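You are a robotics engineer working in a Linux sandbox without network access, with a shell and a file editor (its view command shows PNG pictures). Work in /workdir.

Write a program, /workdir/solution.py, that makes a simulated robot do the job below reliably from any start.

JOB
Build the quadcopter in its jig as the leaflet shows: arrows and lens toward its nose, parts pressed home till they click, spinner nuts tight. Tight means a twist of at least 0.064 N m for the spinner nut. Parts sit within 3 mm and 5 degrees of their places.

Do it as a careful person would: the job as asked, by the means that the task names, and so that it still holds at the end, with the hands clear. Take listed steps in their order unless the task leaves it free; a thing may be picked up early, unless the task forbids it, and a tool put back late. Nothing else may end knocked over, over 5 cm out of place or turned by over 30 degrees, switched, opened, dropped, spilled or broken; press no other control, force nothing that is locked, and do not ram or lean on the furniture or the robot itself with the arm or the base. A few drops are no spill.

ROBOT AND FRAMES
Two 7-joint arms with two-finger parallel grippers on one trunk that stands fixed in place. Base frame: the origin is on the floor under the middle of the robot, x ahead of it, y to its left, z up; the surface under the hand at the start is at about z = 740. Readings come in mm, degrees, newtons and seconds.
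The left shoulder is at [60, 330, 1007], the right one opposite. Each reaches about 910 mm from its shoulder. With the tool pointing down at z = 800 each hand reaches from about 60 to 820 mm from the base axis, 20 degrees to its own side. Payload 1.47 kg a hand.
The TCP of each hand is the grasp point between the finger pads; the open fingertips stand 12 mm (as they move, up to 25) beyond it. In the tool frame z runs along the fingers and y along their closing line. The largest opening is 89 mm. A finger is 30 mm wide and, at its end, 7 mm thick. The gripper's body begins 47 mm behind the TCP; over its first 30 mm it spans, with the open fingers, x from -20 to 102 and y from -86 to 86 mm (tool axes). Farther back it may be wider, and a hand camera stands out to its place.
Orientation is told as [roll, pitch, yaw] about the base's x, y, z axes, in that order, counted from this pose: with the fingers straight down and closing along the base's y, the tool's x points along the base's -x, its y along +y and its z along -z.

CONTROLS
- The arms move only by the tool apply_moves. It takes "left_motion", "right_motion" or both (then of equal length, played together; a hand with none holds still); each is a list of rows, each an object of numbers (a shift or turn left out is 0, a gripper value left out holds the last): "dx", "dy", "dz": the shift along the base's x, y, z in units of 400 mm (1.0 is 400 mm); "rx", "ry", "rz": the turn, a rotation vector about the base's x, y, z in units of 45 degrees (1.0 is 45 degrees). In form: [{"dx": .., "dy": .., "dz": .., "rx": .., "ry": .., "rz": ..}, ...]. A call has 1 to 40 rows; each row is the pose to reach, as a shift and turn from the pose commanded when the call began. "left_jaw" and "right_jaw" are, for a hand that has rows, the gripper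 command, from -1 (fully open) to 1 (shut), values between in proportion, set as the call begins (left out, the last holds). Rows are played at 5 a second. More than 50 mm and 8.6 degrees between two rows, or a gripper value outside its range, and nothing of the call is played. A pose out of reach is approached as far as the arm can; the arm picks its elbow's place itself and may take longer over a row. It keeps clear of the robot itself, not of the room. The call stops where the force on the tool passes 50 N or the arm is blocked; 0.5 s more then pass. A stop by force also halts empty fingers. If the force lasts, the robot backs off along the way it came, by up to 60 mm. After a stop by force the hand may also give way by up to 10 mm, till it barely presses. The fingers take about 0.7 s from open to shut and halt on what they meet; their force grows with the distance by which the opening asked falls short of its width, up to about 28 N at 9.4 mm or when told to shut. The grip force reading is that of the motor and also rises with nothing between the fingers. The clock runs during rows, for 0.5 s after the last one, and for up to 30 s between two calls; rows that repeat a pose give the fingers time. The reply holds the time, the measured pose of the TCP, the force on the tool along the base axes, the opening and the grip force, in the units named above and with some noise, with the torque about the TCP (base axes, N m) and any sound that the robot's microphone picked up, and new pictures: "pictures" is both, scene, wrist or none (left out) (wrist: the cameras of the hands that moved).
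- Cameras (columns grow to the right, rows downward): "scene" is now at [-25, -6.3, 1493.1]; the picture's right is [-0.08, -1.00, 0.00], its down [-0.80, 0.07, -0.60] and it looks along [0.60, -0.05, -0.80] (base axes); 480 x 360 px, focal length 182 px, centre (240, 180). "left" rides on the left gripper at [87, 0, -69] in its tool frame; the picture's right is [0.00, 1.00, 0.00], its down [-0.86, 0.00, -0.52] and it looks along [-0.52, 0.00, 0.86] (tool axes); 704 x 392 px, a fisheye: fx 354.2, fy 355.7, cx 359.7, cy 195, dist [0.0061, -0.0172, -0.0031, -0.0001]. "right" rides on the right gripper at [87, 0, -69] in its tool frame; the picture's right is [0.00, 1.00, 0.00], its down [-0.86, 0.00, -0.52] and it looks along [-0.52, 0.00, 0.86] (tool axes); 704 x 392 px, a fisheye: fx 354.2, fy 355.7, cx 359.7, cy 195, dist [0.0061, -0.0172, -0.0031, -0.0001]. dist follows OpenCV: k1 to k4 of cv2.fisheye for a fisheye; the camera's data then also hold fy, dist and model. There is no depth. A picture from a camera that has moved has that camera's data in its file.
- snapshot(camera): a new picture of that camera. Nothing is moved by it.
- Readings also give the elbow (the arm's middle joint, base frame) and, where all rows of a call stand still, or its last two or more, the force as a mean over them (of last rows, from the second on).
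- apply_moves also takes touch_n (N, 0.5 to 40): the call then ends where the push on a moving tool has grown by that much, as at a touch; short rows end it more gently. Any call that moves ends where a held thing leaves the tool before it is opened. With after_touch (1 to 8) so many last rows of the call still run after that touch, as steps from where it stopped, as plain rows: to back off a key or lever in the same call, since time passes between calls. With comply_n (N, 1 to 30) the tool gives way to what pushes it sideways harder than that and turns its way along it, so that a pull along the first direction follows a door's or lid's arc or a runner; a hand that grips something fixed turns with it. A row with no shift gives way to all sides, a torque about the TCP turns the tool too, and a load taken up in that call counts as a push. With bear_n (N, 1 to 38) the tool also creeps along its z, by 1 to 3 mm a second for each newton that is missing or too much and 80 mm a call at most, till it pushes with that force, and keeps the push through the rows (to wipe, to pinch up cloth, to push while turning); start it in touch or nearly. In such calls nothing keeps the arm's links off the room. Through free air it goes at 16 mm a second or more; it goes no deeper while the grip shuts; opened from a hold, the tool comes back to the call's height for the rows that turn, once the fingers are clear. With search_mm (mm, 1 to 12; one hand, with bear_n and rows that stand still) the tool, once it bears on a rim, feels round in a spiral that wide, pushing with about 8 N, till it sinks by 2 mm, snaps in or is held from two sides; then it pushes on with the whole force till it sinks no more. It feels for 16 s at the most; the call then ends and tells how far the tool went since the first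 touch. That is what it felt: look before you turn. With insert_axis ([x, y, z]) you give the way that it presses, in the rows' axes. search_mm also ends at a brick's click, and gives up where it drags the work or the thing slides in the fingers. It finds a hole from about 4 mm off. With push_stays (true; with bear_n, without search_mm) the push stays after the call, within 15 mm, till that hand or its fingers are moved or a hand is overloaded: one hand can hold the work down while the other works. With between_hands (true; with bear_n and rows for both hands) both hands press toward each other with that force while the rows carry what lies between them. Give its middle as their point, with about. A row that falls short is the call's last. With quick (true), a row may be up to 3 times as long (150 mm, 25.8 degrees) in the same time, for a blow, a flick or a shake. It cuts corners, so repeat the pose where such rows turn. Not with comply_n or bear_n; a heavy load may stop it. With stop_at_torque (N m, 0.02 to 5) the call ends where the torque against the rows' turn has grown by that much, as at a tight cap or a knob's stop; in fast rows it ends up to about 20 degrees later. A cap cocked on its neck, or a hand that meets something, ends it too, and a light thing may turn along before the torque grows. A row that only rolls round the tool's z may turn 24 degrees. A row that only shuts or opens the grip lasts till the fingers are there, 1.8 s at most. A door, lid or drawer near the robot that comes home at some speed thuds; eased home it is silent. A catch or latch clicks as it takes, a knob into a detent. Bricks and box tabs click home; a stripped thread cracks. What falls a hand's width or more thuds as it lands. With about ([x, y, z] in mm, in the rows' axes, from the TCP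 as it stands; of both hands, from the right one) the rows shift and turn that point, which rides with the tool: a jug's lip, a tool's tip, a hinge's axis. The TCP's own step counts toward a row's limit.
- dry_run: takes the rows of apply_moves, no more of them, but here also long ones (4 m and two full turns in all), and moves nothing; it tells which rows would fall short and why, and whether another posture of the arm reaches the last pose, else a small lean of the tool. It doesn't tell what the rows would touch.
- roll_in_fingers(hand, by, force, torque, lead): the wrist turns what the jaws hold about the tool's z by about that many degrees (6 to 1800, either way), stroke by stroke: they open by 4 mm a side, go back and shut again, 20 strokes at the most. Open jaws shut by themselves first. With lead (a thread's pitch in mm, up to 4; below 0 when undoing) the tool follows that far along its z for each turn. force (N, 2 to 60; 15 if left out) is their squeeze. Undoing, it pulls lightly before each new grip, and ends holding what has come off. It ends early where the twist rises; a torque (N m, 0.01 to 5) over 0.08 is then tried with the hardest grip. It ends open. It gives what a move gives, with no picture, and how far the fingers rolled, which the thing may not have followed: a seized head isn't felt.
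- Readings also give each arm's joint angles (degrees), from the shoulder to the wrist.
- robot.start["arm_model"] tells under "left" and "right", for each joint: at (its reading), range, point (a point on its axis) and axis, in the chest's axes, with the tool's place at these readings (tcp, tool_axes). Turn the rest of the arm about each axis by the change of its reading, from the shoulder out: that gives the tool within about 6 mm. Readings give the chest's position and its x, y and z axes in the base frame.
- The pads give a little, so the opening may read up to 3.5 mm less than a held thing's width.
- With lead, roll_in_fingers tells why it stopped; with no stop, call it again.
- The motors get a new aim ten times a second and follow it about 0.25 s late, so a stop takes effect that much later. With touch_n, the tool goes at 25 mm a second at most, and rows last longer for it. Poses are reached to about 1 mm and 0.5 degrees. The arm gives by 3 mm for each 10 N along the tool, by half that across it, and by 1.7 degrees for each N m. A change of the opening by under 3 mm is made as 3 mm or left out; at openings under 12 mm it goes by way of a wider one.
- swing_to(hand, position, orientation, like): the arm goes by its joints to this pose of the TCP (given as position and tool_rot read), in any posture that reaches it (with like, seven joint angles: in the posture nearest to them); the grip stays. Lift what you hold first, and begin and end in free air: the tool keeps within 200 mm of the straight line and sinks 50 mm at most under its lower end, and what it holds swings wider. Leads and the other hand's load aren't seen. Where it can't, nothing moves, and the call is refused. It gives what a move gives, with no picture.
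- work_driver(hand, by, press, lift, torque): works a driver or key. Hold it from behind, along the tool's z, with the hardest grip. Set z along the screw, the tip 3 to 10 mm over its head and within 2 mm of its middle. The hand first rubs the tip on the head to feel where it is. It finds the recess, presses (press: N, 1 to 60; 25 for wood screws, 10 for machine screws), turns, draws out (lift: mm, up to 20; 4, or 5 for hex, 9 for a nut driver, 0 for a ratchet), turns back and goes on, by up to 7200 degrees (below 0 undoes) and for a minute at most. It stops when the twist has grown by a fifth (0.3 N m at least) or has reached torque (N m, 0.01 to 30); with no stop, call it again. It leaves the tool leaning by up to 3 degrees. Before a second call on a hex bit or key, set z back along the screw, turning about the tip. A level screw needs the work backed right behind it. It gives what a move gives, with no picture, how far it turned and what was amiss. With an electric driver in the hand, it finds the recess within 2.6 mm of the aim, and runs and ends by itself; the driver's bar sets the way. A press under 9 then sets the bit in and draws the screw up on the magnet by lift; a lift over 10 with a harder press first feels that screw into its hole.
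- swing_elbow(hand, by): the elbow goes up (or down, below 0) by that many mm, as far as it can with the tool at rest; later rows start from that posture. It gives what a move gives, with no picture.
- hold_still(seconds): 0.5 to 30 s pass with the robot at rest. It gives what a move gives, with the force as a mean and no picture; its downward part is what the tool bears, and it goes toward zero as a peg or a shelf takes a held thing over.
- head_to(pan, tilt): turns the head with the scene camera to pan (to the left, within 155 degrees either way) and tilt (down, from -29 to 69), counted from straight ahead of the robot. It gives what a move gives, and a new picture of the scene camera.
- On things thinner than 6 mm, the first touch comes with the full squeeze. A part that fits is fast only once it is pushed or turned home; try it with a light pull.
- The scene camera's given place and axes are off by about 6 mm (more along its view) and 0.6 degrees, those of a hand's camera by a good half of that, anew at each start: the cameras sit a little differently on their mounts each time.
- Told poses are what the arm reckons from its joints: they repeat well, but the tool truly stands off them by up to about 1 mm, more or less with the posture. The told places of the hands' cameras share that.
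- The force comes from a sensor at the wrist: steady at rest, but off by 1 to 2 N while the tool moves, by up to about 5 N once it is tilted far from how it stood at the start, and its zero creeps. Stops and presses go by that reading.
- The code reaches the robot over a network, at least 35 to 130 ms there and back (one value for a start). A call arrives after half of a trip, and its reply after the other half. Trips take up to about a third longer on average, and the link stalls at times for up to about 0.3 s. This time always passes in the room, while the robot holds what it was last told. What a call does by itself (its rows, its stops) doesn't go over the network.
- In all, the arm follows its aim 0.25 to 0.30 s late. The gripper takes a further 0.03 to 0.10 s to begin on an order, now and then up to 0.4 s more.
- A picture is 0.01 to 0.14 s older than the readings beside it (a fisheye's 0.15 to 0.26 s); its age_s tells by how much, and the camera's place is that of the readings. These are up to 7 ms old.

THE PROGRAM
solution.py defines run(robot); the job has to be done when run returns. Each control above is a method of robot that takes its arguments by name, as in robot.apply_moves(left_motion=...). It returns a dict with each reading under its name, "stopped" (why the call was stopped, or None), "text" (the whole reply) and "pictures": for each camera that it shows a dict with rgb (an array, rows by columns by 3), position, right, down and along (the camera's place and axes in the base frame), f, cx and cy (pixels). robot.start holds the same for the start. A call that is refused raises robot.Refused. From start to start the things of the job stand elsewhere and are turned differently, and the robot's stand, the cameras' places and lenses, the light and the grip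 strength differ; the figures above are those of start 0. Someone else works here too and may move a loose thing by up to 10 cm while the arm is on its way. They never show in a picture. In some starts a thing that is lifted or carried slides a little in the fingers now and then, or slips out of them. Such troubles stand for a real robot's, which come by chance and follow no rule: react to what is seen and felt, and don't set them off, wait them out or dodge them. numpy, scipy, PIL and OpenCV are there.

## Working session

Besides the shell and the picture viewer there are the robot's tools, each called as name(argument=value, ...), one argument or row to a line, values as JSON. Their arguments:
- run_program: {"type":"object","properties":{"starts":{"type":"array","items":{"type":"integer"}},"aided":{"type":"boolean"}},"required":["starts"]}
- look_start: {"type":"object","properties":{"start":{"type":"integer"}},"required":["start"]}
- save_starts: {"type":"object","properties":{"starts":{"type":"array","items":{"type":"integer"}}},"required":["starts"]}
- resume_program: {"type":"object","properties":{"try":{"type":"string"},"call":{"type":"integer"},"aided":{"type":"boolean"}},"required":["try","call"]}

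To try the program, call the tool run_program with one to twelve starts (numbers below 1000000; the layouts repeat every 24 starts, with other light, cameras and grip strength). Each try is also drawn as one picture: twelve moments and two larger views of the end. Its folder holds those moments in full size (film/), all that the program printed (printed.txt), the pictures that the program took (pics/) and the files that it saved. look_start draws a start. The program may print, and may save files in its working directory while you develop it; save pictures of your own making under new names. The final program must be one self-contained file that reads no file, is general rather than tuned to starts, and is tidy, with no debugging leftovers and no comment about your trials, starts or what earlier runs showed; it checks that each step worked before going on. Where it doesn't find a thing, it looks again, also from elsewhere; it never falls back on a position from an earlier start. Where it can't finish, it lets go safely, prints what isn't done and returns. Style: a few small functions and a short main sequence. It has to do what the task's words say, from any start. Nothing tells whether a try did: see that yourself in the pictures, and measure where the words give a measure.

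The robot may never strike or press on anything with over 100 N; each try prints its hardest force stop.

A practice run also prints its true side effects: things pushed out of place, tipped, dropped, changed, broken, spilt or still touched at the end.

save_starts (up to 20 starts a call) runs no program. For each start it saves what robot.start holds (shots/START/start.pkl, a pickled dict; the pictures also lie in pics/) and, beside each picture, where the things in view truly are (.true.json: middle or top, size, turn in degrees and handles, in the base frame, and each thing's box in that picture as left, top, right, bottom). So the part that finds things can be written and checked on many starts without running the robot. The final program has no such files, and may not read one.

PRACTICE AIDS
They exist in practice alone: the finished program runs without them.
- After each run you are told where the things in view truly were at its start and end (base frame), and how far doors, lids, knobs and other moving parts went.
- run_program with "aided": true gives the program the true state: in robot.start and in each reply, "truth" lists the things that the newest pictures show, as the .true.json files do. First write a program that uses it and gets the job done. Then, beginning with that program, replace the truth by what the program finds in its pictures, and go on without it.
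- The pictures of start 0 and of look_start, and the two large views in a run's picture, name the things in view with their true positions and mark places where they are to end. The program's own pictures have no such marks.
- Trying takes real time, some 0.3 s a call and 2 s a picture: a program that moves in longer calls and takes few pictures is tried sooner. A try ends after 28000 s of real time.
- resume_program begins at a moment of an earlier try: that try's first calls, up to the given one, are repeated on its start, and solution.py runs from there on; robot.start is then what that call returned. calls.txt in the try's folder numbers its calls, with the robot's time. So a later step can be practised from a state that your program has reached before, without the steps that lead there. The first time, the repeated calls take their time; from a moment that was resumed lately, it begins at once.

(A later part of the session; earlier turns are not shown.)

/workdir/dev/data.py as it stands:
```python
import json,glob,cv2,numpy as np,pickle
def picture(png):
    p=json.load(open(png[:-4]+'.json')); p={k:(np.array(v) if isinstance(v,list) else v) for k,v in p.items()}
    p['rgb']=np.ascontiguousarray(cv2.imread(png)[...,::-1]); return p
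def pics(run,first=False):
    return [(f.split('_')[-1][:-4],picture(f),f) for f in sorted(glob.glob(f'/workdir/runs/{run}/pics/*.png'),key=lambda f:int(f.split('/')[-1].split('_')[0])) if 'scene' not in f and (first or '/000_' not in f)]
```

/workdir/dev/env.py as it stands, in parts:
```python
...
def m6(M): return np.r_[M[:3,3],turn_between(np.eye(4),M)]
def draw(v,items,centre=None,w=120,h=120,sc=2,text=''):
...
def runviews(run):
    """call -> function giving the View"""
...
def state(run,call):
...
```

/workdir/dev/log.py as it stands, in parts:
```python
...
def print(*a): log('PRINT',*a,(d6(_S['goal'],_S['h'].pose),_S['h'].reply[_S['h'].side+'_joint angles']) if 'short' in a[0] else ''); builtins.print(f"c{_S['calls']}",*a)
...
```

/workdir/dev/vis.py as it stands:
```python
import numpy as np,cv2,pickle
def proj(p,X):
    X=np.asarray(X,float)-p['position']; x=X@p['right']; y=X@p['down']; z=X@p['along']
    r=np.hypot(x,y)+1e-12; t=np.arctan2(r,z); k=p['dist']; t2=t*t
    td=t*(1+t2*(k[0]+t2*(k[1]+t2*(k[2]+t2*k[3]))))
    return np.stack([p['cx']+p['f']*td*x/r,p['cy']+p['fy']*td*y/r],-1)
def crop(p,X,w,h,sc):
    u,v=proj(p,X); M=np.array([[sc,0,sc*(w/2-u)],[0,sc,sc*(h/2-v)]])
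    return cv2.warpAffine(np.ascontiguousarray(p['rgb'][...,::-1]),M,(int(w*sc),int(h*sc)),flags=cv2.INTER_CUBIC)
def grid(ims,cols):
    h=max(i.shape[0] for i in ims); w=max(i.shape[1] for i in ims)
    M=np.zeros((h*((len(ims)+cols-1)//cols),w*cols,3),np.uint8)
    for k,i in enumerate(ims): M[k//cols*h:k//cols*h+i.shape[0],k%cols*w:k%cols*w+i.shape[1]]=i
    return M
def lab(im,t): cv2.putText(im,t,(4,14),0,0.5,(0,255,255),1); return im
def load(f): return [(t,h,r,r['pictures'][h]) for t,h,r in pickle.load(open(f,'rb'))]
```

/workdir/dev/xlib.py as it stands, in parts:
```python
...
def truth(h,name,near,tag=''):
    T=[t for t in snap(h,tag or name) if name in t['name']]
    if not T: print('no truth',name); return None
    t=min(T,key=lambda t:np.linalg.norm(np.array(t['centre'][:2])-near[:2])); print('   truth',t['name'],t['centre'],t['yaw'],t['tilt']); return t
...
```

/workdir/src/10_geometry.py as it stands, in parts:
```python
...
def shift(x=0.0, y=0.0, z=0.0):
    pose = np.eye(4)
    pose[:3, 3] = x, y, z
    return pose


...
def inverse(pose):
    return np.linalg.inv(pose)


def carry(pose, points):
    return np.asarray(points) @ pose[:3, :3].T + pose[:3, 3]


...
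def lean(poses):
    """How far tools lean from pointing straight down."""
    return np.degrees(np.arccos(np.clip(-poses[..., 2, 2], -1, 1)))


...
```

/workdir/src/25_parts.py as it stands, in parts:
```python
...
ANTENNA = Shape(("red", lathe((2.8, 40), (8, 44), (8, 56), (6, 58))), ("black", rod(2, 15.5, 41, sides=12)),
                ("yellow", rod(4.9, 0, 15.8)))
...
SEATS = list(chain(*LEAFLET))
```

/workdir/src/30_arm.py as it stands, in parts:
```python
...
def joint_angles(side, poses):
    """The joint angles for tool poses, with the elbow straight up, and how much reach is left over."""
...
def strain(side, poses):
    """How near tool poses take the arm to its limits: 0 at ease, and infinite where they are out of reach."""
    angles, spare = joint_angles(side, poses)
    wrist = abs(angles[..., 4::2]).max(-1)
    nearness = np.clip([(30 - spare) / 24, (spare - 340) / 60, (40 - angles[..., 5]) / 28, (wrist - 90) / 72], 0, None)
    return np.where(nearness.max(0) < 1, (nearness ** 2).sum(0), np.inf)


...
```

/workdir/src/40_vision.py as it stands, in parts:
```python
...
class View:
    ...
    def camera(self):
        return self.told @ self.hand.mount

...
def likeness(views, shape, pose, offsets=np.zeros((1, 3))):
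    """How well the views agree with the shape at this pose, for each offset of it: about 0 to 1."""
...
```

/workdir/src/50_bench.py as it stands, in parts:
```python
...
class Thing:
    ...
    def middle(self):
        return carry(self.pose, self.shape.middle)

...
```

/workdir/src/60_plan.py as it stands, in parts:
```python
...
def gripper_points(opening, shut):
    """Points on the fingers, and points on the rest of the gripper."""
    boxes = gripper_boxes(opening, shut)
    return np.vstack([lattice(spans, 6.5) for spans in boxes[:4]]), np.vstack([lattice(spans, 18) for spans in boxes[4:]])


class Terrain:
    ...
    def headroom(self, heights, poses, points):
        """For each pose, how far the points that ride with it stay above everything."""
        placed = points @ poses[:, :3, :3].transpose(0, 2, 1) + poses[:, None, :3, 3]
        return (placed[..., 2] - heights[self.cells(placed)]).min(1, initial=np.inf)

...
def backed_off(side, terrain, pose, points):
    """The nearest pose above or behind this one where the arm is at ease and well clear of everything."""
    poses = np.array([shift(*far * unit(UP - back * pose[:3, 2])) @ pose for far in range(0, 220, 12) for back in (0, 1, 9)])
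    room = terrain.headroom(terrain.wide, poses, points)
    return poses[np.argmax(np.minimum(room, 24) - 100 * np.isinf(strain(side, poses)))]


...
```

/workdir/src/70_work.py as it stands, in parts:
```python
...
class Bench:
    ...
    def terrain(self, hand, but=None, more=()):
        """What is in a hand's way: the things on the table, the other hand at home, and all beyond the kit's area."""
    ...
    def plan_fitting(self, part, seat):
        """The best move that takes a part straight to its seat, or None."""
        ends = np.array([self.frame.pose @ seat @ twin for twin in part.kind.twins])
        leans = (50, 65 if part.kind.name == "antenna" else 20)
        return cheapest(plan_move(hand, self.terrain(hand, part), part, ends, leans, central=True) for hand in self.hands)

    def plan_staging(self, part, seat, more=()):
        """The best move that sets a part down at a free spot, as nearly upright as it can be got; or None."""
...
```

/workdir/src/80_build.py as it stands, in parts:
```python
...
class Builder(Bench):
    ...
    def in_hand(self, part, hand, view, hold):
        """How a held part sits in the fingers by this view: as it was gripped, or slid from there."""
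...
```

```bash
cd /workdir; dev/lg 033_start0 550 680 | grep -v "frame\|withdraw\|close True"; echo; dev/lg 033_start0 220 245
```

```text
c550] in hand [-1.5 0.7 0 0 -0.1 0.1] 0.62 [682.2 -31.8 843.8] 
c552] feel False [666 -42.9 856.7] F[-2.6 1.1 -1.1] w15.6
c553] heard snap
c554] press ((16, 20, 24), np.float64(-3.4)) {} True (13, np.float64(11.3)) [666.1 -43.4 852.5] F[-1.9 1 0.6] w15.6
c556] INSTALL battery@[391.5 96 750.9] tilt0 seat [6 0 58.5] call 554
c556] move fit battery@[391.5 96 750.9] tilt0 right lean 0>0 w28 cost1.0 end [608.6 -30.5 798.6] tilt0 tip [0 0 6]
c564] sight [0 -0.1 0 0 0 0.2] 0.97 battery@[391.5 95.9 750.9] tilt0 truth[392 97 751] yaw-118.0 tilt0
c569] feel False [391.3 95.9 771.1] F[0.5 -0.4 -0.2] w37.7
c576] in hand [-1.2 0.3 0.1 0.1 0.2 -0.1] 0.98 [607.2 -30.8 825.8] 
c581] feel True [609 -30.8 830.9] F[0.6 -0.4 0.2] w28.1
c583] heard snap
c584] press ((16, 20, 24), np.float64(-0.7)) {} True (19, np.float64(19.5)) [609 -30.7 829.6] F[3.2 1.7 0.7] w28.1
c586] INSTALL pink propeller@[713.9 -222.5 752.6] tilt90 seat [66 74 48] call 584
c586] move set_down pink propeller@[713.9 -222.5 752.6] tilt90 right lean 0>0 w4 cost2.5 end [411.4 3.8 746.6] tilt90 tip [36 -5 4]
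c589] sight [-0.2 0 0 0 0 -0.1] 0.68 pink propeller@[713.6 -222.5 752.6] tilt90 truth[714 -222 753] yaw-64.0 tilt89
c593] feel False [729.7 -254.8 772.4] F[0.6 -0.4 -0.1] w14.0
c601] feel False [444.1 -12.1 766.5] F[0.5 0 -0.3] w1.3
c612] examine True pink propeller@[405.3 -11.8 746.6] tilt90 0.71 truth[405 -11 747] yaw-20.0 tilt91
c612] INSTALL pink propeller@[405.3 -11.8 746.6] tilt90 seat [66 74 48] call 610
c612] move set_down pink propeller@[405.3 -11.8 746.6] tilt90 left lean 0>0 w8 cost1.3 end [387.4 -3.1 746.6] tilt90 tip [0 -5 4]
c618] sight [-0.2 -0.2 0 0 0 -0.2] 0.68 pink propeller@[405.1 -12 746.6] tilt90 truth[405 -11 747] yaw-20.0 tilt91
c623] feel False [405.2 -12.2 766 ] F[0 0.6 -0.3] w18.5
c628] feel False [390.7 -0.3 766 ] F[-0.3 0.5 1.7] w8.1
c642] examine True pink propeller@[382.9 -9.5 746.6] tilt90 0.72 truth[383 -9 747] yaw-40.0 tilt91
c642] INSTALL pink propeller@[382.9 -9.5 746.6] tilt90 seat [66 74 48] call 640
c642] move set_down pink propeller@[382.9 -9.5 746.6] tilt90 left lean 10>10 w8 cost1.4 end [387.4 -3.1 746.6] tilt90 tip [5.6 -3.1 4 ]
c648] sight [0 -0.1 0 0 0 -0.1] 0.70 pink propeller@[382.8 -9.6 746.6] tilt90 truth[383 -9 747] yaw-40.0 tilt91
c653] feel False [382 -8.7 768.4] F[-0.1 0.5 -0.8] w17.7
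c658] feel False [389.8 1.1 768.5] F[0 0.2 0 ] w8.1
c672] examine True pink propeller@[381.7 -8.8 746.6] tilt90 0.70 truth[382 -8 747] yaw-41.0 tilt91
c672] INSTALL pink propeller@[381.7 -8.8 746.6] tilt90 seat [66 74 48] call 670
c672] move set_down pink propeller@[381.7 -8.8 746.6] tilt90 left lean 10>10 w8 cost1.4 end [392.6 3.1 746.6] tilt90 tip [-5.6 -3.1 4 ]
c678] sight [0 -0.2 0 0 0 0.1] 0.70 pink propeller@[381.7 -9 746.6] tilt90 truth[382 -8 747] yaw-41.0 tilt91

c228] examine True motor@[350.5 0 758 ] tilt0 0.81 truth[350 0 758] yaw53.0 tilt0
c228] INSTALL motor@[350.5 0 758 ] tilt0 seat [-66 -74 28] call 226
c228] move fit motor@[350.5 0 758 ] tilt0 left lean 5>5 w24 cost1.0 end [680.7 43.4 768.1] tilt0 tip [0.2 0 7.5]
c232] sight [-0.2 -0.2 0 0 0 -5.3] 0.80 motor@[350.3 -0.2 758 ] tilt0 truth[350 0 758] yaw53.0 tilt0
c236] PRINT Trying the motor again: the left arm falls short of its aim (array([0 , 1.1, 1.1, 0.1, 0.2, 0.1]), [46.9, 13.5, 1.7, 128.7, -0.7, 43.0, -1.3])
c244] examine True motor@[350.3 -0.4 758 ] tilt0 0.79 truth[350 0 758] yaw53.0 tilt0
c244] INSTALL motor@[350.3 -0.4 758 ] tilt0 seat [-66 -74 28] call 242
c244] move fit motor@[350.3 -0.4 758 ] tilt0 left lean 5>5 w24 cost1.0 end [680.7 43.4 768.1] tilt0 tip [0.2 0 7.5]
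```

```bash
cd /workdir; dev/lg 033_start3 490 600 | grep -v "frame\|withdraw\|close True"; echo ----; dev/lg 033_start2 60 135 | grep -v "frame\|withdraw\|close True"
```

```text
c490] heard snap
c491] press ((16, 20, 24), np.float64(-0.7)) {} True (15, np.float64(14.2)) [682.4 99.3 855 ] F[-0.1 0.6 1.8] w15.6
c493] INSTALL battery@[485.9 108.5 750.9] tilt0 seat [6 0 58.5] call 491
c493] move fit battery@[485.9 108.5 750.9] tilt0 right lean 5>5 w28 cost1.1 end [608.7 120.4 797.9] tilt0 tip [-0.4 0 6 ]
c499] sight [0.2 -0.3 0 0 0 -0.2] 0.92 battery@[486.1 108.2 750.9] tilt0 truth[486 108 751] yaw-63.0 tilt0
c504] feel False [484.8 107.8 771.3] F[-0.9 0.5 -0.8] w37.1
c512] in hand [0 0.6 0.3 0 0.4 0.3] 0.95 [608.5 120.3 824.9] truth[608 121 825] yaw-90.0 tilt0
c517] feel False [606.9 120 830.2] F[0.9 0.5 1.6] w27.9
c519] heard snap
c520] press ((16, 20, 24), np.float64(-1.4)) {} True (19, np.float64(17.3)) [607.4 120.2 829.6] F[-0.2 0.5 1.8] w27.9
c522] INSTALL pink propeller@[677.7 -82.6 752.6] tilt90 seat [66 74 48] call 520
c522] move set_down pink propeller@[677.7 -82.6 752.6] tilt90 right lean 0>0 w4 cost2.4 end [391.4 23.8 746.6] tilt90 tip [36 -5 4]
c525] sight [-0.3 1 0 0 0 0 ] 0.70 pink propeller@[677.4 -81.7 752.6] tilt90 truth[678 -82 753] yaw-70.0 tilt89
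c527] feel False [664.9 -47.8 772.8] F[-0.9 0.5 -0.6] w13.9
c535] feel True [424.1 7.4 767 ] F[-0.7 0.6 -0.4] w1.4
c549] examine True pink propeller@[385.3 7.1 746.6] tilt90 0.63 truth[386 8 747] yaw159.0 tilt91
c549] INSTALL pink propeller@[385.3 7.1 746.6] tilt90 seat [66 74 48] call 547
c549] move set_down pink propeller@[385.3 7.1 746.6] tilt90 left lean 10>10 w8 cost1.3 end [407.4 56.9 746.6] tilt90 tip [5.6 -3.1 4 ]
c552] sight [0.8 0.9 0 0 0 1 ] 0.71 pink propeller@[386.1 8 746.6] tilt90 truth[386 8 747] yaw159.0 tilt91
c557] feel False [384.9 8.6 767.7] F[-0.5 0.9 -0.8] w17.7
c562] feel True [409.1 60.8 767.8] F[-0.4 0.7 0.3] w8.2
c573] examine True pink propeller@[401.4 50.6 746.6] tilt90 0.74 truth[401 50 747] yaw139.0 tilt91
c573] INSTALL pink propeller@[401.4 50.6 746.6] tilt90 seat [66 74 48] call 571
c573] move set_down pink propeller@[401.4 50.6 746.6] tilt90 left lean 10>10 w8 cost1.2 end [407.4 56.9 746.6] tilt90 tip [5.6 -3.1 4 ]
c576] sight [0.2 -0.1 0 0 0 0 ] 0.73 pink propeller@[401.5 50.6 746.6] tilt90 truth[401 50 747] yaw139.0 tilt91
c578] feel False [400.4 51.4 768 ] F[-0.6 0.7 -1 ] w17.7
c583] feel True [409 60.8 768.2] F[-0.7 0.5 -0.3] w8.2
c594] examine True pink propeller@[402.3 50.8 746.6] tilt90 0.74 truth[402 50 747] yaw140.0 tilt91
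c594] INSTALL pink propeller@[402.3 50.8 746.6] tilt90 seat [66 74 48] call 592
c594] move set_down pink propeller@[402.3 50.8 746.6] tilt90 left lean 10>10 w8 cost1.2 end [412.6 63.1 746.6] tilt90 tip [-5.6 -3.1 4 ]
c597] sight [0.1 -0.1 0 0 0 0 ] 0.72 pink propeller@[402.4 50.7 746.6] tilt90 truth[402 50 747] yaw140.0 tilt91
----
c61] examine True battery@[529.7 15.4 750.9] tilt0 0.72 truth[528 15 751] yaw155.0 tilt0
c61] examine True pink propeller@[648.9 -291.8 750.2] tilt0 0.75 truth[647 -291 750] yaw-93.0 tilt0
c61] examine True green propeller@[580.2 -293.5 747.9] tilt4 0.60 truth[579 -292 750] yaw-120.0 tilt0
c61] examine True green propeller@[612.6 -285.5 760.2] tilt0 0.67 truth[610 -285 760] yaw-88.0 tilt0
c61] examine True pink propeller@[730.6 -298.5 750.2] tilt0 0.73 truth[729 -297 750] yaw-96.0 tilt0
c64] examine True camera@[750.7 54.9 750.4] tilt0 0.55 truth[749 55 750] yaw148.0 tilt0
c64] examine True puck@[649.7 -419.5 747.9] tilt0 0.66 
c70] examine True nut@[541.9 -372.4 747.8] tilt90 0.67 truth[540 -372 748] yaw32.0 tilt90
c70] examine True nut@[718.9 -450.8 747.8] tilt90 0.63 truth[718 -450 748] yaw125.0 tilt90
c73] examine True nut@[885.2 -414.9 747.8] tilt90 0.59 truth[883 -413 748] yaw178.0 tilt90
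c73] examine True nut@[813.9 -365.6 747.8] tilt90 0.59 truth[812 -365 748] yaw-20.0 tilt90
c73] INSTALL motor@[537.5 -140.1 751.9] tilt90 seat [66 74 28] call 71
c73] move set_down motor@[537.5 -140.1 751.9] tilt90 right lean 20>56 w24 cost1.9 end [449.5 -157 742.8] tilt14 tip [-5.5 0 12.8]
c78] PRINT Trying the motor again: it does not lie where it was expected 
c83] examine True motor@[471 -195.1 751.9] tilt90 0.65 truth[469 -195 752] yaw95.0 tilt90
c83] INSTALL motor@[471 -195.1 751.9] tilt90 seat [66 74 28] call 81
c83] move set_down motor@[471 -195.1 751.9] tilt90 right lean 20>56 w24 cost1.9 end [449.5 -157 742.8] tilt14 tip [-5.5 0 12.8]
c86] sight [0.2 0 0 0 0 -0.6] 0.74 motor@[471.2 -195.3 751.9] tilt90 truth[469 -195 752] yaw95.0 tilt90
c91] feel False [474.3 -194.6 770.7] F[0.1 0.6 0 ] w33.7
c98] feel True [447.5 -144.1 771 ] F[0.4 1 0.8] w23.5
c104] examine True motor@[449.9 -160.9 758 ] tilt0 0.69 truth[449 -158 758] yaw56.0 tilt0
c104] INSTALL motor@[449.9 -160.9 758 ] tilt0 seat [66 74 28] call 102
c104] move fit motor@[449.9 -160.9 758 ] tilt0 right lean 5>5 w24 cost1.0 end [600.3 -153.9 767.5] tilt0 tip [0.2 0 7.5]
c108] sight [1.6 2.3 0 0 0 -1.4] 0.77 motor@[451.5 -158.6 758 ] tilt0 truth[449 -158 758] yaw56.0 tilt0
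c111] feel False [453.4 -157.6 773 ] F[0.3 0.5 0.5] w33.7
c116] in hand [0.2 0.3 0 0 -0.4 0 ] 0.47 [600.6 -154.3 803.4] truth[598 -153 803] yaw34.0 tilt0
c121] feel True [603 -154.4 802.7] F[0.3 0.8 1.2] w24.1
c123] heard snap
c124] press ((16, 20, 24), np.float64(0.1)) {} True (20, np.float64(17.8)) [602.9 -154.4 801.4] F[-0.4 0.4 2.8] w24.1
c126] INSTALL motor@[753.3 -390.6 751.9] tilt90 seat [-66 74 28] call 124
c126] move set_down motor@[753.3 -390.6 751.9] tilt90 right lean 14>66 w24 cost4.3 end [468.5 -177.3 742.8] tilt14 tip [-3.8 0 13.9]
c127] PRINT Trying the motor again: no clear way was found for the right hand 
c127] INSTALL motor@[753.3 -390.6 751.9] tilt90 seat [-66 74 28] call 125
c127] move set_down motor@[753.3 -390.6 751.9] tilt90 right lean 14>66 w24 cost4.3 end [468.5 -177.3 742.8] tilt14 tip [-3.8 0 13.9]
c128] PRINT Trying the motor again: no clear way was found for the right hand 
c128] INSTALL motor@[753.3 -390.6 751.9] tilt90 seat [-66 74 28] call 126
c128] move set_down motor@[753.3 -390.6 751.9] tilt90 right lean 14>66 w24 cost4.3 end [468.5 -177.3 742.8] tilt14 tip [-3.8 0 13.9]
c129] PRINT Trying the motor again: no clear way was found for the right hand 
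c129] INSTALL motor@[753.3 -390.6 751.9] tilt90 seat [-66 74 28] call 127
c129] move set_down motor@[753.3 -390.6 751.9] tilt90 right lean 14>66 w24 cost4.3 end [468.5 -177.3 742.8] tilt14 tip [-3.8 0 13.9]
c130] PRINT Trying the motor again: no clear way was found for the right hand 
c130] INSTALL motor@[753.3 -390.6 751.9] tilt90 seat [-66 74 28] call 128
c130] move set_down motor@[753.3 -390.6 751.9] tilt90 right lean 14>66 w24 cost4.3 end [468.5 -177.3 742.8] tilt14 tip [-3.8 0 13.9]
c131] PRINT Trying the motor again: no clear way was found for the right hand 
c131] INSTALL motor@[753.3 -390.6 751.9] tilt90 seat [-66 74 28] call 129
c131] move set_down motor@[753.3 -390.6 751.9] tilt90 right lean 14>66 w24 cost4.3 end [468.5 -177.3 742.8] tilt14 tip [-3.8 0 13.9]
c132] PRINT Trying the motor again: no clear way was found for the right hand 
c132] INSTALL motor@[753.3 -390.6 751.9] tilt90 seat [-66 74 28] call 130
c132] move set_down motor@[753.3 -390.6 751.9] tilt90 right lean 14>66 w24 cost4.3 end [468.5 -177.3 742.8] tilt14 tip [-3.8 0 13.9]
c133] PRINT Trying the motor again: no clear way was found for the right hand 
c133] INSTALL motor@[753.3 -390.6 751.9] tilt90 seat [-66 74 28] call 131
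c133] move set_down motor@[753.3 -390.6 751.9] tilt90 right lean 14>66 w24 cost4.3 end [468.5 -177.3 742.8] tilt14 tip [-3.8 0 13.9]
c134] PRINT Trying the motor again: no clear way was found for the right hand 
c134] INSTALL motor@[753.3 -390.6 751.9] tilt90 seat [-66 74 28] call 132
c134] move set_down motor@[753.3 -390.6 751.9] tilt90 right lean 14>66 w24 cost4.3 end [468.5 -177.3 742.8] tilt14 tip [-3.8 0 13.9]
c135] PRINT Trying the motor again: no clear way was found for the right hand 
c135] INSTALL motor@[753.3 -390.6 751.9] tilt90 seat [-66 74 28] call 133
c135] move set_down motor@[753.3 -390.6 751.9] tilt90 right lean 14>66 w24 cost4.3 end [468.5 -177.3 742.8] tilt14 tip [-3.8 0 13.9]
```

```bash
cd /workdir; dev/lg 033_start4 380 530 | grep -v "close True"
```

```text
c381] sight [0.2 0.9 0 0 0 0.4] 0.93 deck@[565.7 90.3 755.6] tilt0 truth[566 90 755] yaw-90.0 tilt0
c383] feel False [565.8 90.2 768.5] F[0 0.2 0.6] w60.0
c390] in hand [0.4 0.1 -0.2 0 0.1 0.1] 0.91 [627.1 -80.3 818.6] truth[627 -80 819] yaw-90.0 tilt0
c390] frame [0.1 0.1 -0.1 0 0 0 ]
c395] feel False [626.5 -80.1 813 ] F[-0.2 -0.1 2.3] w50.0
c397] heard snap
c398] press ((16, 20, 24), np.float64(0.2)) {} True (20, np.float64(19.0)) [625.2 -80.2 811.8] F[1.7 0.7 1.4] w50.0
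c398] withdraw; from aim [-1.4 -0.1 -10.9]
c400] INSTALL puck@[589.4 -449.8 748 ] tilt0 seat [-42 0 58.5] call 398
c400] move fit puck@[589.4 -449.8 748 ] tilt0 right lean 0>0 w22 cost0.8 end [656.7 -80.3 799 ] tilt0 tip [0 0 5]
c403] sight [-0.1 0.4 0 0 0 2.7] 0.52 puck@[589.3 -449.4 748 ] tilt0 
c405] feel False [589.1 -449.1 769.6] F[0.3 0.3 0.1] w31.6
c410] in hand [-1.3 -0.1 0 0 0.5 0 ] 0.44 [655.5 -80.3 823.7] truth[656 -80 824] yaw-108.0 tilt0
c410] frame [0 0 0.1 0 0 0.1]
c415] feel True [657.7 -80.4 829.1] F[0.1 0.2 1 ] w21.9
c417] heard snap
c418] press ((16, 20, 24), np.float64(0.6)) {} True (21, np.float64(20.1)) [656.9 -80.4 827.8] F[3.1 2 1.6] w21.9
c418] withdraw; from aim [-1.3 -0.1 -8.2]
c420] INSTALL antenna@[490.8 -201.4 746.9] tilt86 seat [-67.5 0 58.5] call 418
c420] move fit antenna@[490.8 -201.4 746.9] tilt86 right lean 26>60 w16 cost2.0 end [682.2 -80.3 798.9] tilt0 tip [-0.1 0 44.2]
c426] sight [0.8 0.2 0 0 0 0.2] 0.76 antenna@[491.6 -201.3 746.9] tilt86 
c431] feel False [471.6 -182.4 768.9] F[-0.3 1 0.7] w26.9
c439] in hand [4.8 -0.4 9.8 0 11.9 -0.1] 0.75 [685.2 -84.3 844.6] 
c439] frame [0.2 0.7 0 0 0 -0.2]
c442] feel True [672.6 -63.8 865.5] F[0 1 1.3] w15.6
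c446] press ((16, 20, 24), np.float64(0.3)) {} False (24, np.float64(7.1)) [678.3 -77.3 833.6] F[0.5 0.8 1.3] w15.6
c446] withdraw; from aim [5.4 -13.1 -38.4]
c449] frame [-0.2 0.9 0 0 0 0 ]
c449] PRINT Trying the antenna again: it is not to be seen in its seat 
c458] examine False ('antenna', array([684.8, 309 , 748.3])) 0.27 
c462] examine False ('antenna', array([506.4, 304.4, 748.3])) 0.25 
c488] examine False ('antenna', array([510.3, 301.7, 748.3])) 0.26 
c490] examine False ('antenna', array([686.2, 361.9, 748.3])) 0.24 
c492] examine False ('antenna', array([686.5, 311.3, 748.3])) 0.26 
c519] examine False ('antenna', array([506.4, 301.2, 748.3])) 0.27 
c519] PRINT Trying the antenna again: the antenna was not found 
c530] examine False ('antenna', array([685.8, 309.3, 748.3])) 0.27 
```

```bash
cd /workdir; cat > /tmp/a.py <<'E'
exec(open('dev/env.py').read())
V=runviews('033_start4'); T=pickle.load(open('runs/033_start4/truth.pkl','rb'))
print(sorted(V)[-30:])
b=state('033_start4',420)
ims=[]
for c in [k for k in sorted(V) if 420<k<460]:
    v=V[c](); print(c,[ (t['name'],t['centre'],t['tilt']) for t in (T[c] or []) if 'antenna' in t['name']])
    ims.append(draw(v,[],None,sc=1,text=str(c)))
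cv2.imwrite('v/a.png',grid(ims[:6],2))
E
rm -f v/a.png; python /tmp/a.py; grep -n "" runs/033_start4/calls.txt | sed -n 432,448p | cut -c1-260
```

```text
[975, 977, 979, 1003, 1008, 1010, 1012, 1014, 1038, 1040, 1042, 1044, 1069, 1074, 1076, 1078, 1080, 1104, 1106, 1108, 1110, 1135, 1140, 1142, 1144, 1146, 1170, 1172, 1174, 1176]
426 []
439 []
449 []
451 []
456 []
458 []
432:432 799.8 s swing_to
433:433 802.0 s swing_to
434:434 804.3 s swing_to
435:435 805.5 s swing_to
436:436 806.5 s apply_moves
437:437 807.5 s apply_moves
438:438 809.1 s apply_moves
439:439 810.2 s apply_moves
440:440 812.2 s apply_moves
441:441 814.4 s apply_moves
442:442 816.6 s apply_moves
443:443 818.9 s apply_moves
444:444 821.1 s apply_moves
445:445 822.5 s apply_moves
446:446 824.0 s apply_moves
447:447 825.0 s apply_moves
448:448 828.3 s swing_to
```

View /workdir/v/a.png

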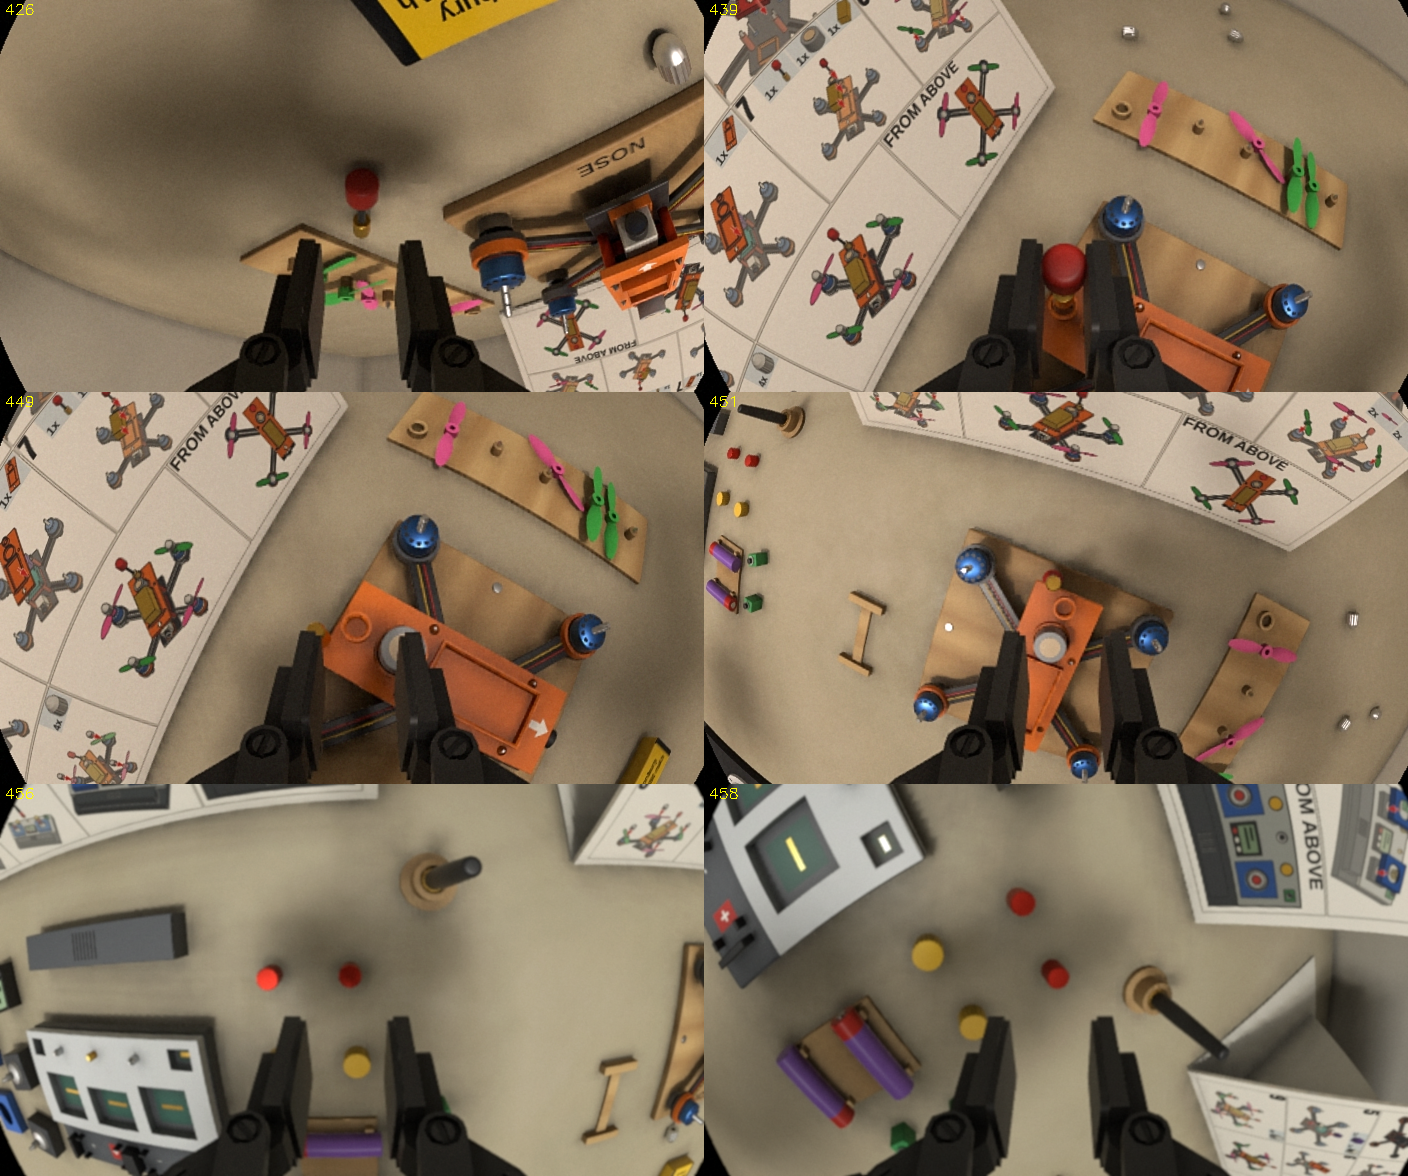

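```bash
cd /workdir; cat > /tmp/a.py <<'E'
exec(open('dev/env.py').read())
V=runviews('033_start4')
b=state('033_start4',420)
part=[p for p in b.parts if p.kind.name=='antenna'][0]
seat=[s for n,s in SEATS if n=='antenna'][0]
m=b.plan_fitting(part,seat); print(m.cost,lean(m.end@m.grip),m6(inverse(m.grip)))
v=V[439](); hold=inverse(m.grip); hp=v.hand.pose
h2=b.in_hand(part,v.hand,v,hold)
print(m6(hold),m6(h2))
ims=[]
for hh in (hold,h2):
    p=hp@hh; print(likeness([v],ANTENNA,p),m6(p),p[:3,2])
    ims.append(draw(v,[(ANTENNA,p)],carry(p,ANTENNA.middle),110,130,5))
ims.append(draw(v,[],carry(p,ANTENNA.middle),110,130,5))
cv2.imwrite('v/a.png',grid(ims,3))
print('cam',v.camera[:3,3], v.camera[:3,2])
E
rm -f v/a.png; python /tmp/a.py; grep -h -A8 "INSTALL antenna" runs/0[23]*/log.txt | grep "in hand\|move" | cut -c1-170 | tail -20
```

```text
1.974891389741061 59.96034035368594 [-38.3    0.    47.29   0.   120.     0.  ]
[-38.3    0.    47.29   0.   120.     0.  ] [-36.26  -0.36  50.56   0.07 127.46  -0.06]
[0.29] [683.2  -81.69 818.28   0.03   0.05 120.11] [0. 0. 1.]
[0.69] [685.44 -84.84 818.42  -7.74   4.62 119.94] [-0.06  0.11  0.99]
cam [664.06 -47.48 987.56] [ 0.24 -0.42 -0.87]
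[756s c418]  move fit antenna@[ 733.2 -335.5  746.9] tilt86 right lean 26>60 w16 cost2.1 end [732.2 -29.9 798.6] tilt0 tip [ 0.1  0.  44.2]
[787s c437]   in hand [ 2.3  1.2 -0.2 -0.2  0.6  0.7] 0.76 [732.2 -28.7 844. ] 
[949s c510]  move set_down antenna@[ 531.6 -157.5  746.9] tilt86 right lean 34>34 w16 cost2.9 end [434.4  22.3 744.9] tilt86 tip [-0.8  0.  55.3]
[982s c532]  move fit antenna@[419.6  -3.1 746.9] tilt86 left lean 26>60 w16 cost1.7 end [682.1 -30.6 798.6] tilt0 tip [-0.1  0.  44.2]
[1009s c550]   in hand [-1.5  0.7 -0.   0.  -0.1  0.1] 0.62 [682.2 -31.8 843.8] 
[948s c467]  move fit antenna@[406.4  12.  746.9] tilt86 right lean 26>60 w16 cost1.6 end [682.2 120.5 797.9] tilt0 tip [-0.1  0.  44.2]
[981s c487]   in hand [-0.  -0.2  0.2  0.   0.4  0.2] 0.66 [682.3 120.1 844.5] truth[683. 120. 844.] yaw-100.0 tilt1
[779s c420]  move fit antenna@[ 490.8 -201.4  746.9] tilt86 right lean 26>60 w16 cost2.0 end [682.2 -80.3 798.9] tilt0 tip [-0.1  0.  44.2]
[808s c439]   in hand [ 4.8 -0.4  9.8 -0.  11.9 -0.1] 0.75 [685.2 -84.3 844.6] 
```

View /workdir/v/a.png

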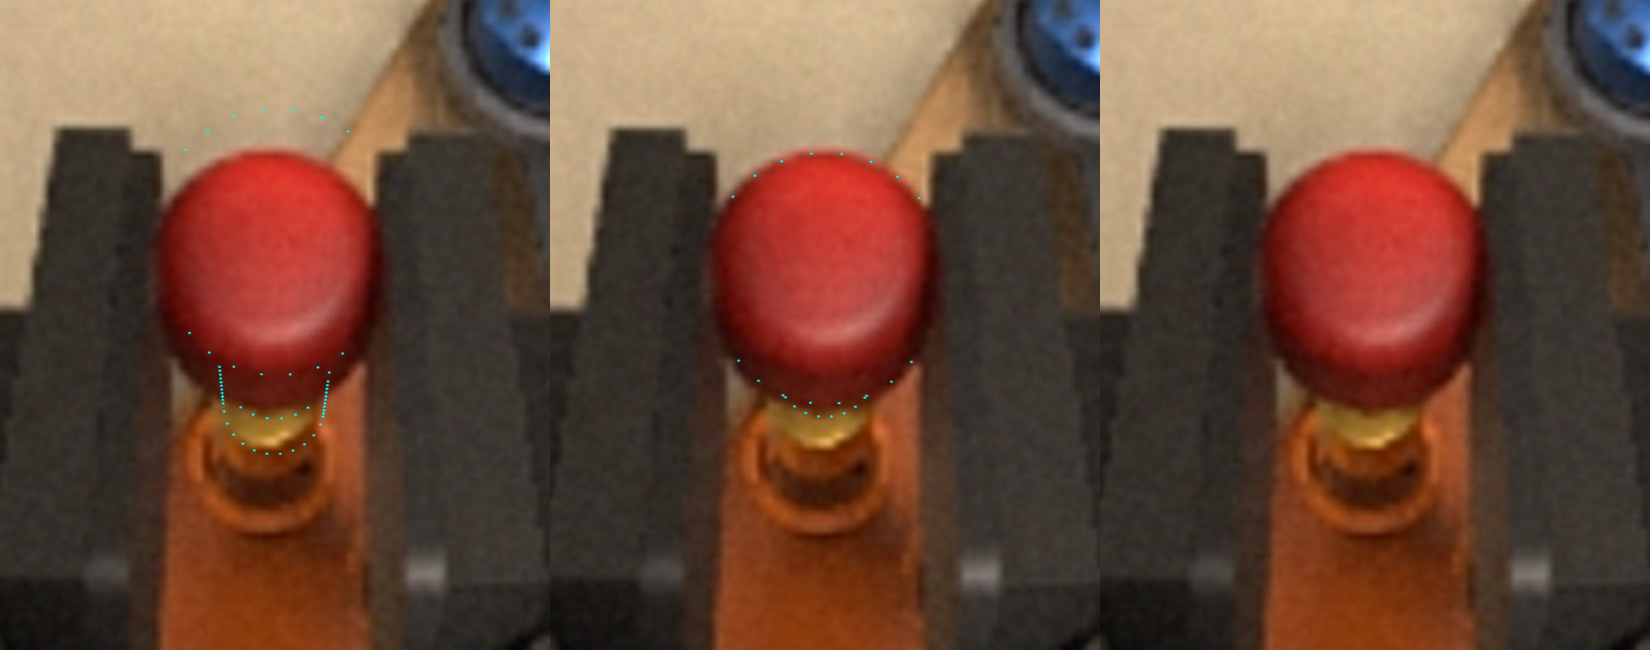

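```bash
cd /workdir; cat > /tmp/a.py <<'E'
exec(open('dev/env.py').read())
b=state('033_start2',125)
part=min(b.parts,key=lambda p:np.linalg.norm(p.middle-(753,-390,752)))
seat=SEATS[2][1]
print(b.bounds.min(0),b.bounds.max(0))
m=b.plan_staging(part,seat); tool=m.start@m.grip; h=m.hand
print(m6(tool),lean(tool),joint_angles('right',tool),strain('right',tool))
goal=tool@shift(z=-50); print(joint_angles('right',goal),strain('right',goal))
t=b.terrain(h); pts=np.vstack(gripper_points(40,0))
e=backed_off('right',t,goal,pts); print(m6(e),joint_angles('right',e),strain('right',e),t.headroom(t.wide,e[None],pts))
for p in b.parts: print(p.kind.name,p.middle.round(),end='; ')
E
python /tmp/a.py; grep -h "in hand" runs/0[23]*/log.txt | awk '{gsub(/[][]/," "); if (($5*$5+$6*$6+$7*$7)>9 || $9*$9>9) print}' | sed 's/  */ /g' | cut -c1-170 | tail -20; grep -c "in hand" runs/033*/log.txt
```

```text
[ 303.86 -650.1   744.2 ] [985.15 489.9  781.46]
[ 752.16 -387.09  772.59  165.04   30.91  -11.6 ] 14.106044056149587 (array([ -0.49,  68.79,  -0.  ,  41.11, -13.38,  76.04, -17.78]), 8.115169568686497) 0.831503130221086
(array([  0.66,  71.75,   0.  ,  27.81, -12.89,  86.37, -19.07]), 0.5899929817195471) inf
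[ 756.99 -375.9   821.09  165.04   30.91  -11.6 ] (array([  0.66,  71.75,   0.  ,  27.81, -12.89,  86.37, -19.07]), 0.5899929817195471) inf [31.7]
motor [ 805. -518.  752.]; motor [ 600. -154.  785.]; motor [ 753. -391.  752.]; motor [ 404. -262.  752.]; speed controller [509. -59. 744.]; flight controller [651. 180. 744.]; receiver [546. 211. 749.]; deck [618.  90. 756.]; antenna [ 602. -202.  747.]; battery [530.  15. 751.]; pink propeller [ 649. -292.  750.]; green propeller [ 580. -293.  748.]; green propeller [ 613. -286.  760.]; pink propeller [ 731. -298.  750.]; camera [751.  55. 750.]; puck [ 650. -420.  748.]; nut [ 542. -372.  748.]; nut [ 719. -451.  748.]; nut [ 885. -415.  748.]; nut [ 814. -366.  748.];  589s c314 in hand 1.2 -0.2 4.3 -0.2 -0.9 0.4 0.64 663.7 -30.2 802.1 truth 664. -30. 802. yaw-90.0 tilt2
 808s c439 in hand 4.8 -0.4 9.8 -0. 11.9 -0.1 0.75 685.2 -84.3 844.6 
runs/033_start0/log.txt:12
runs/033_start2/log.txt:1
runs/033_start3/log.txt:12
runs/033_start4/log.txt:11
```

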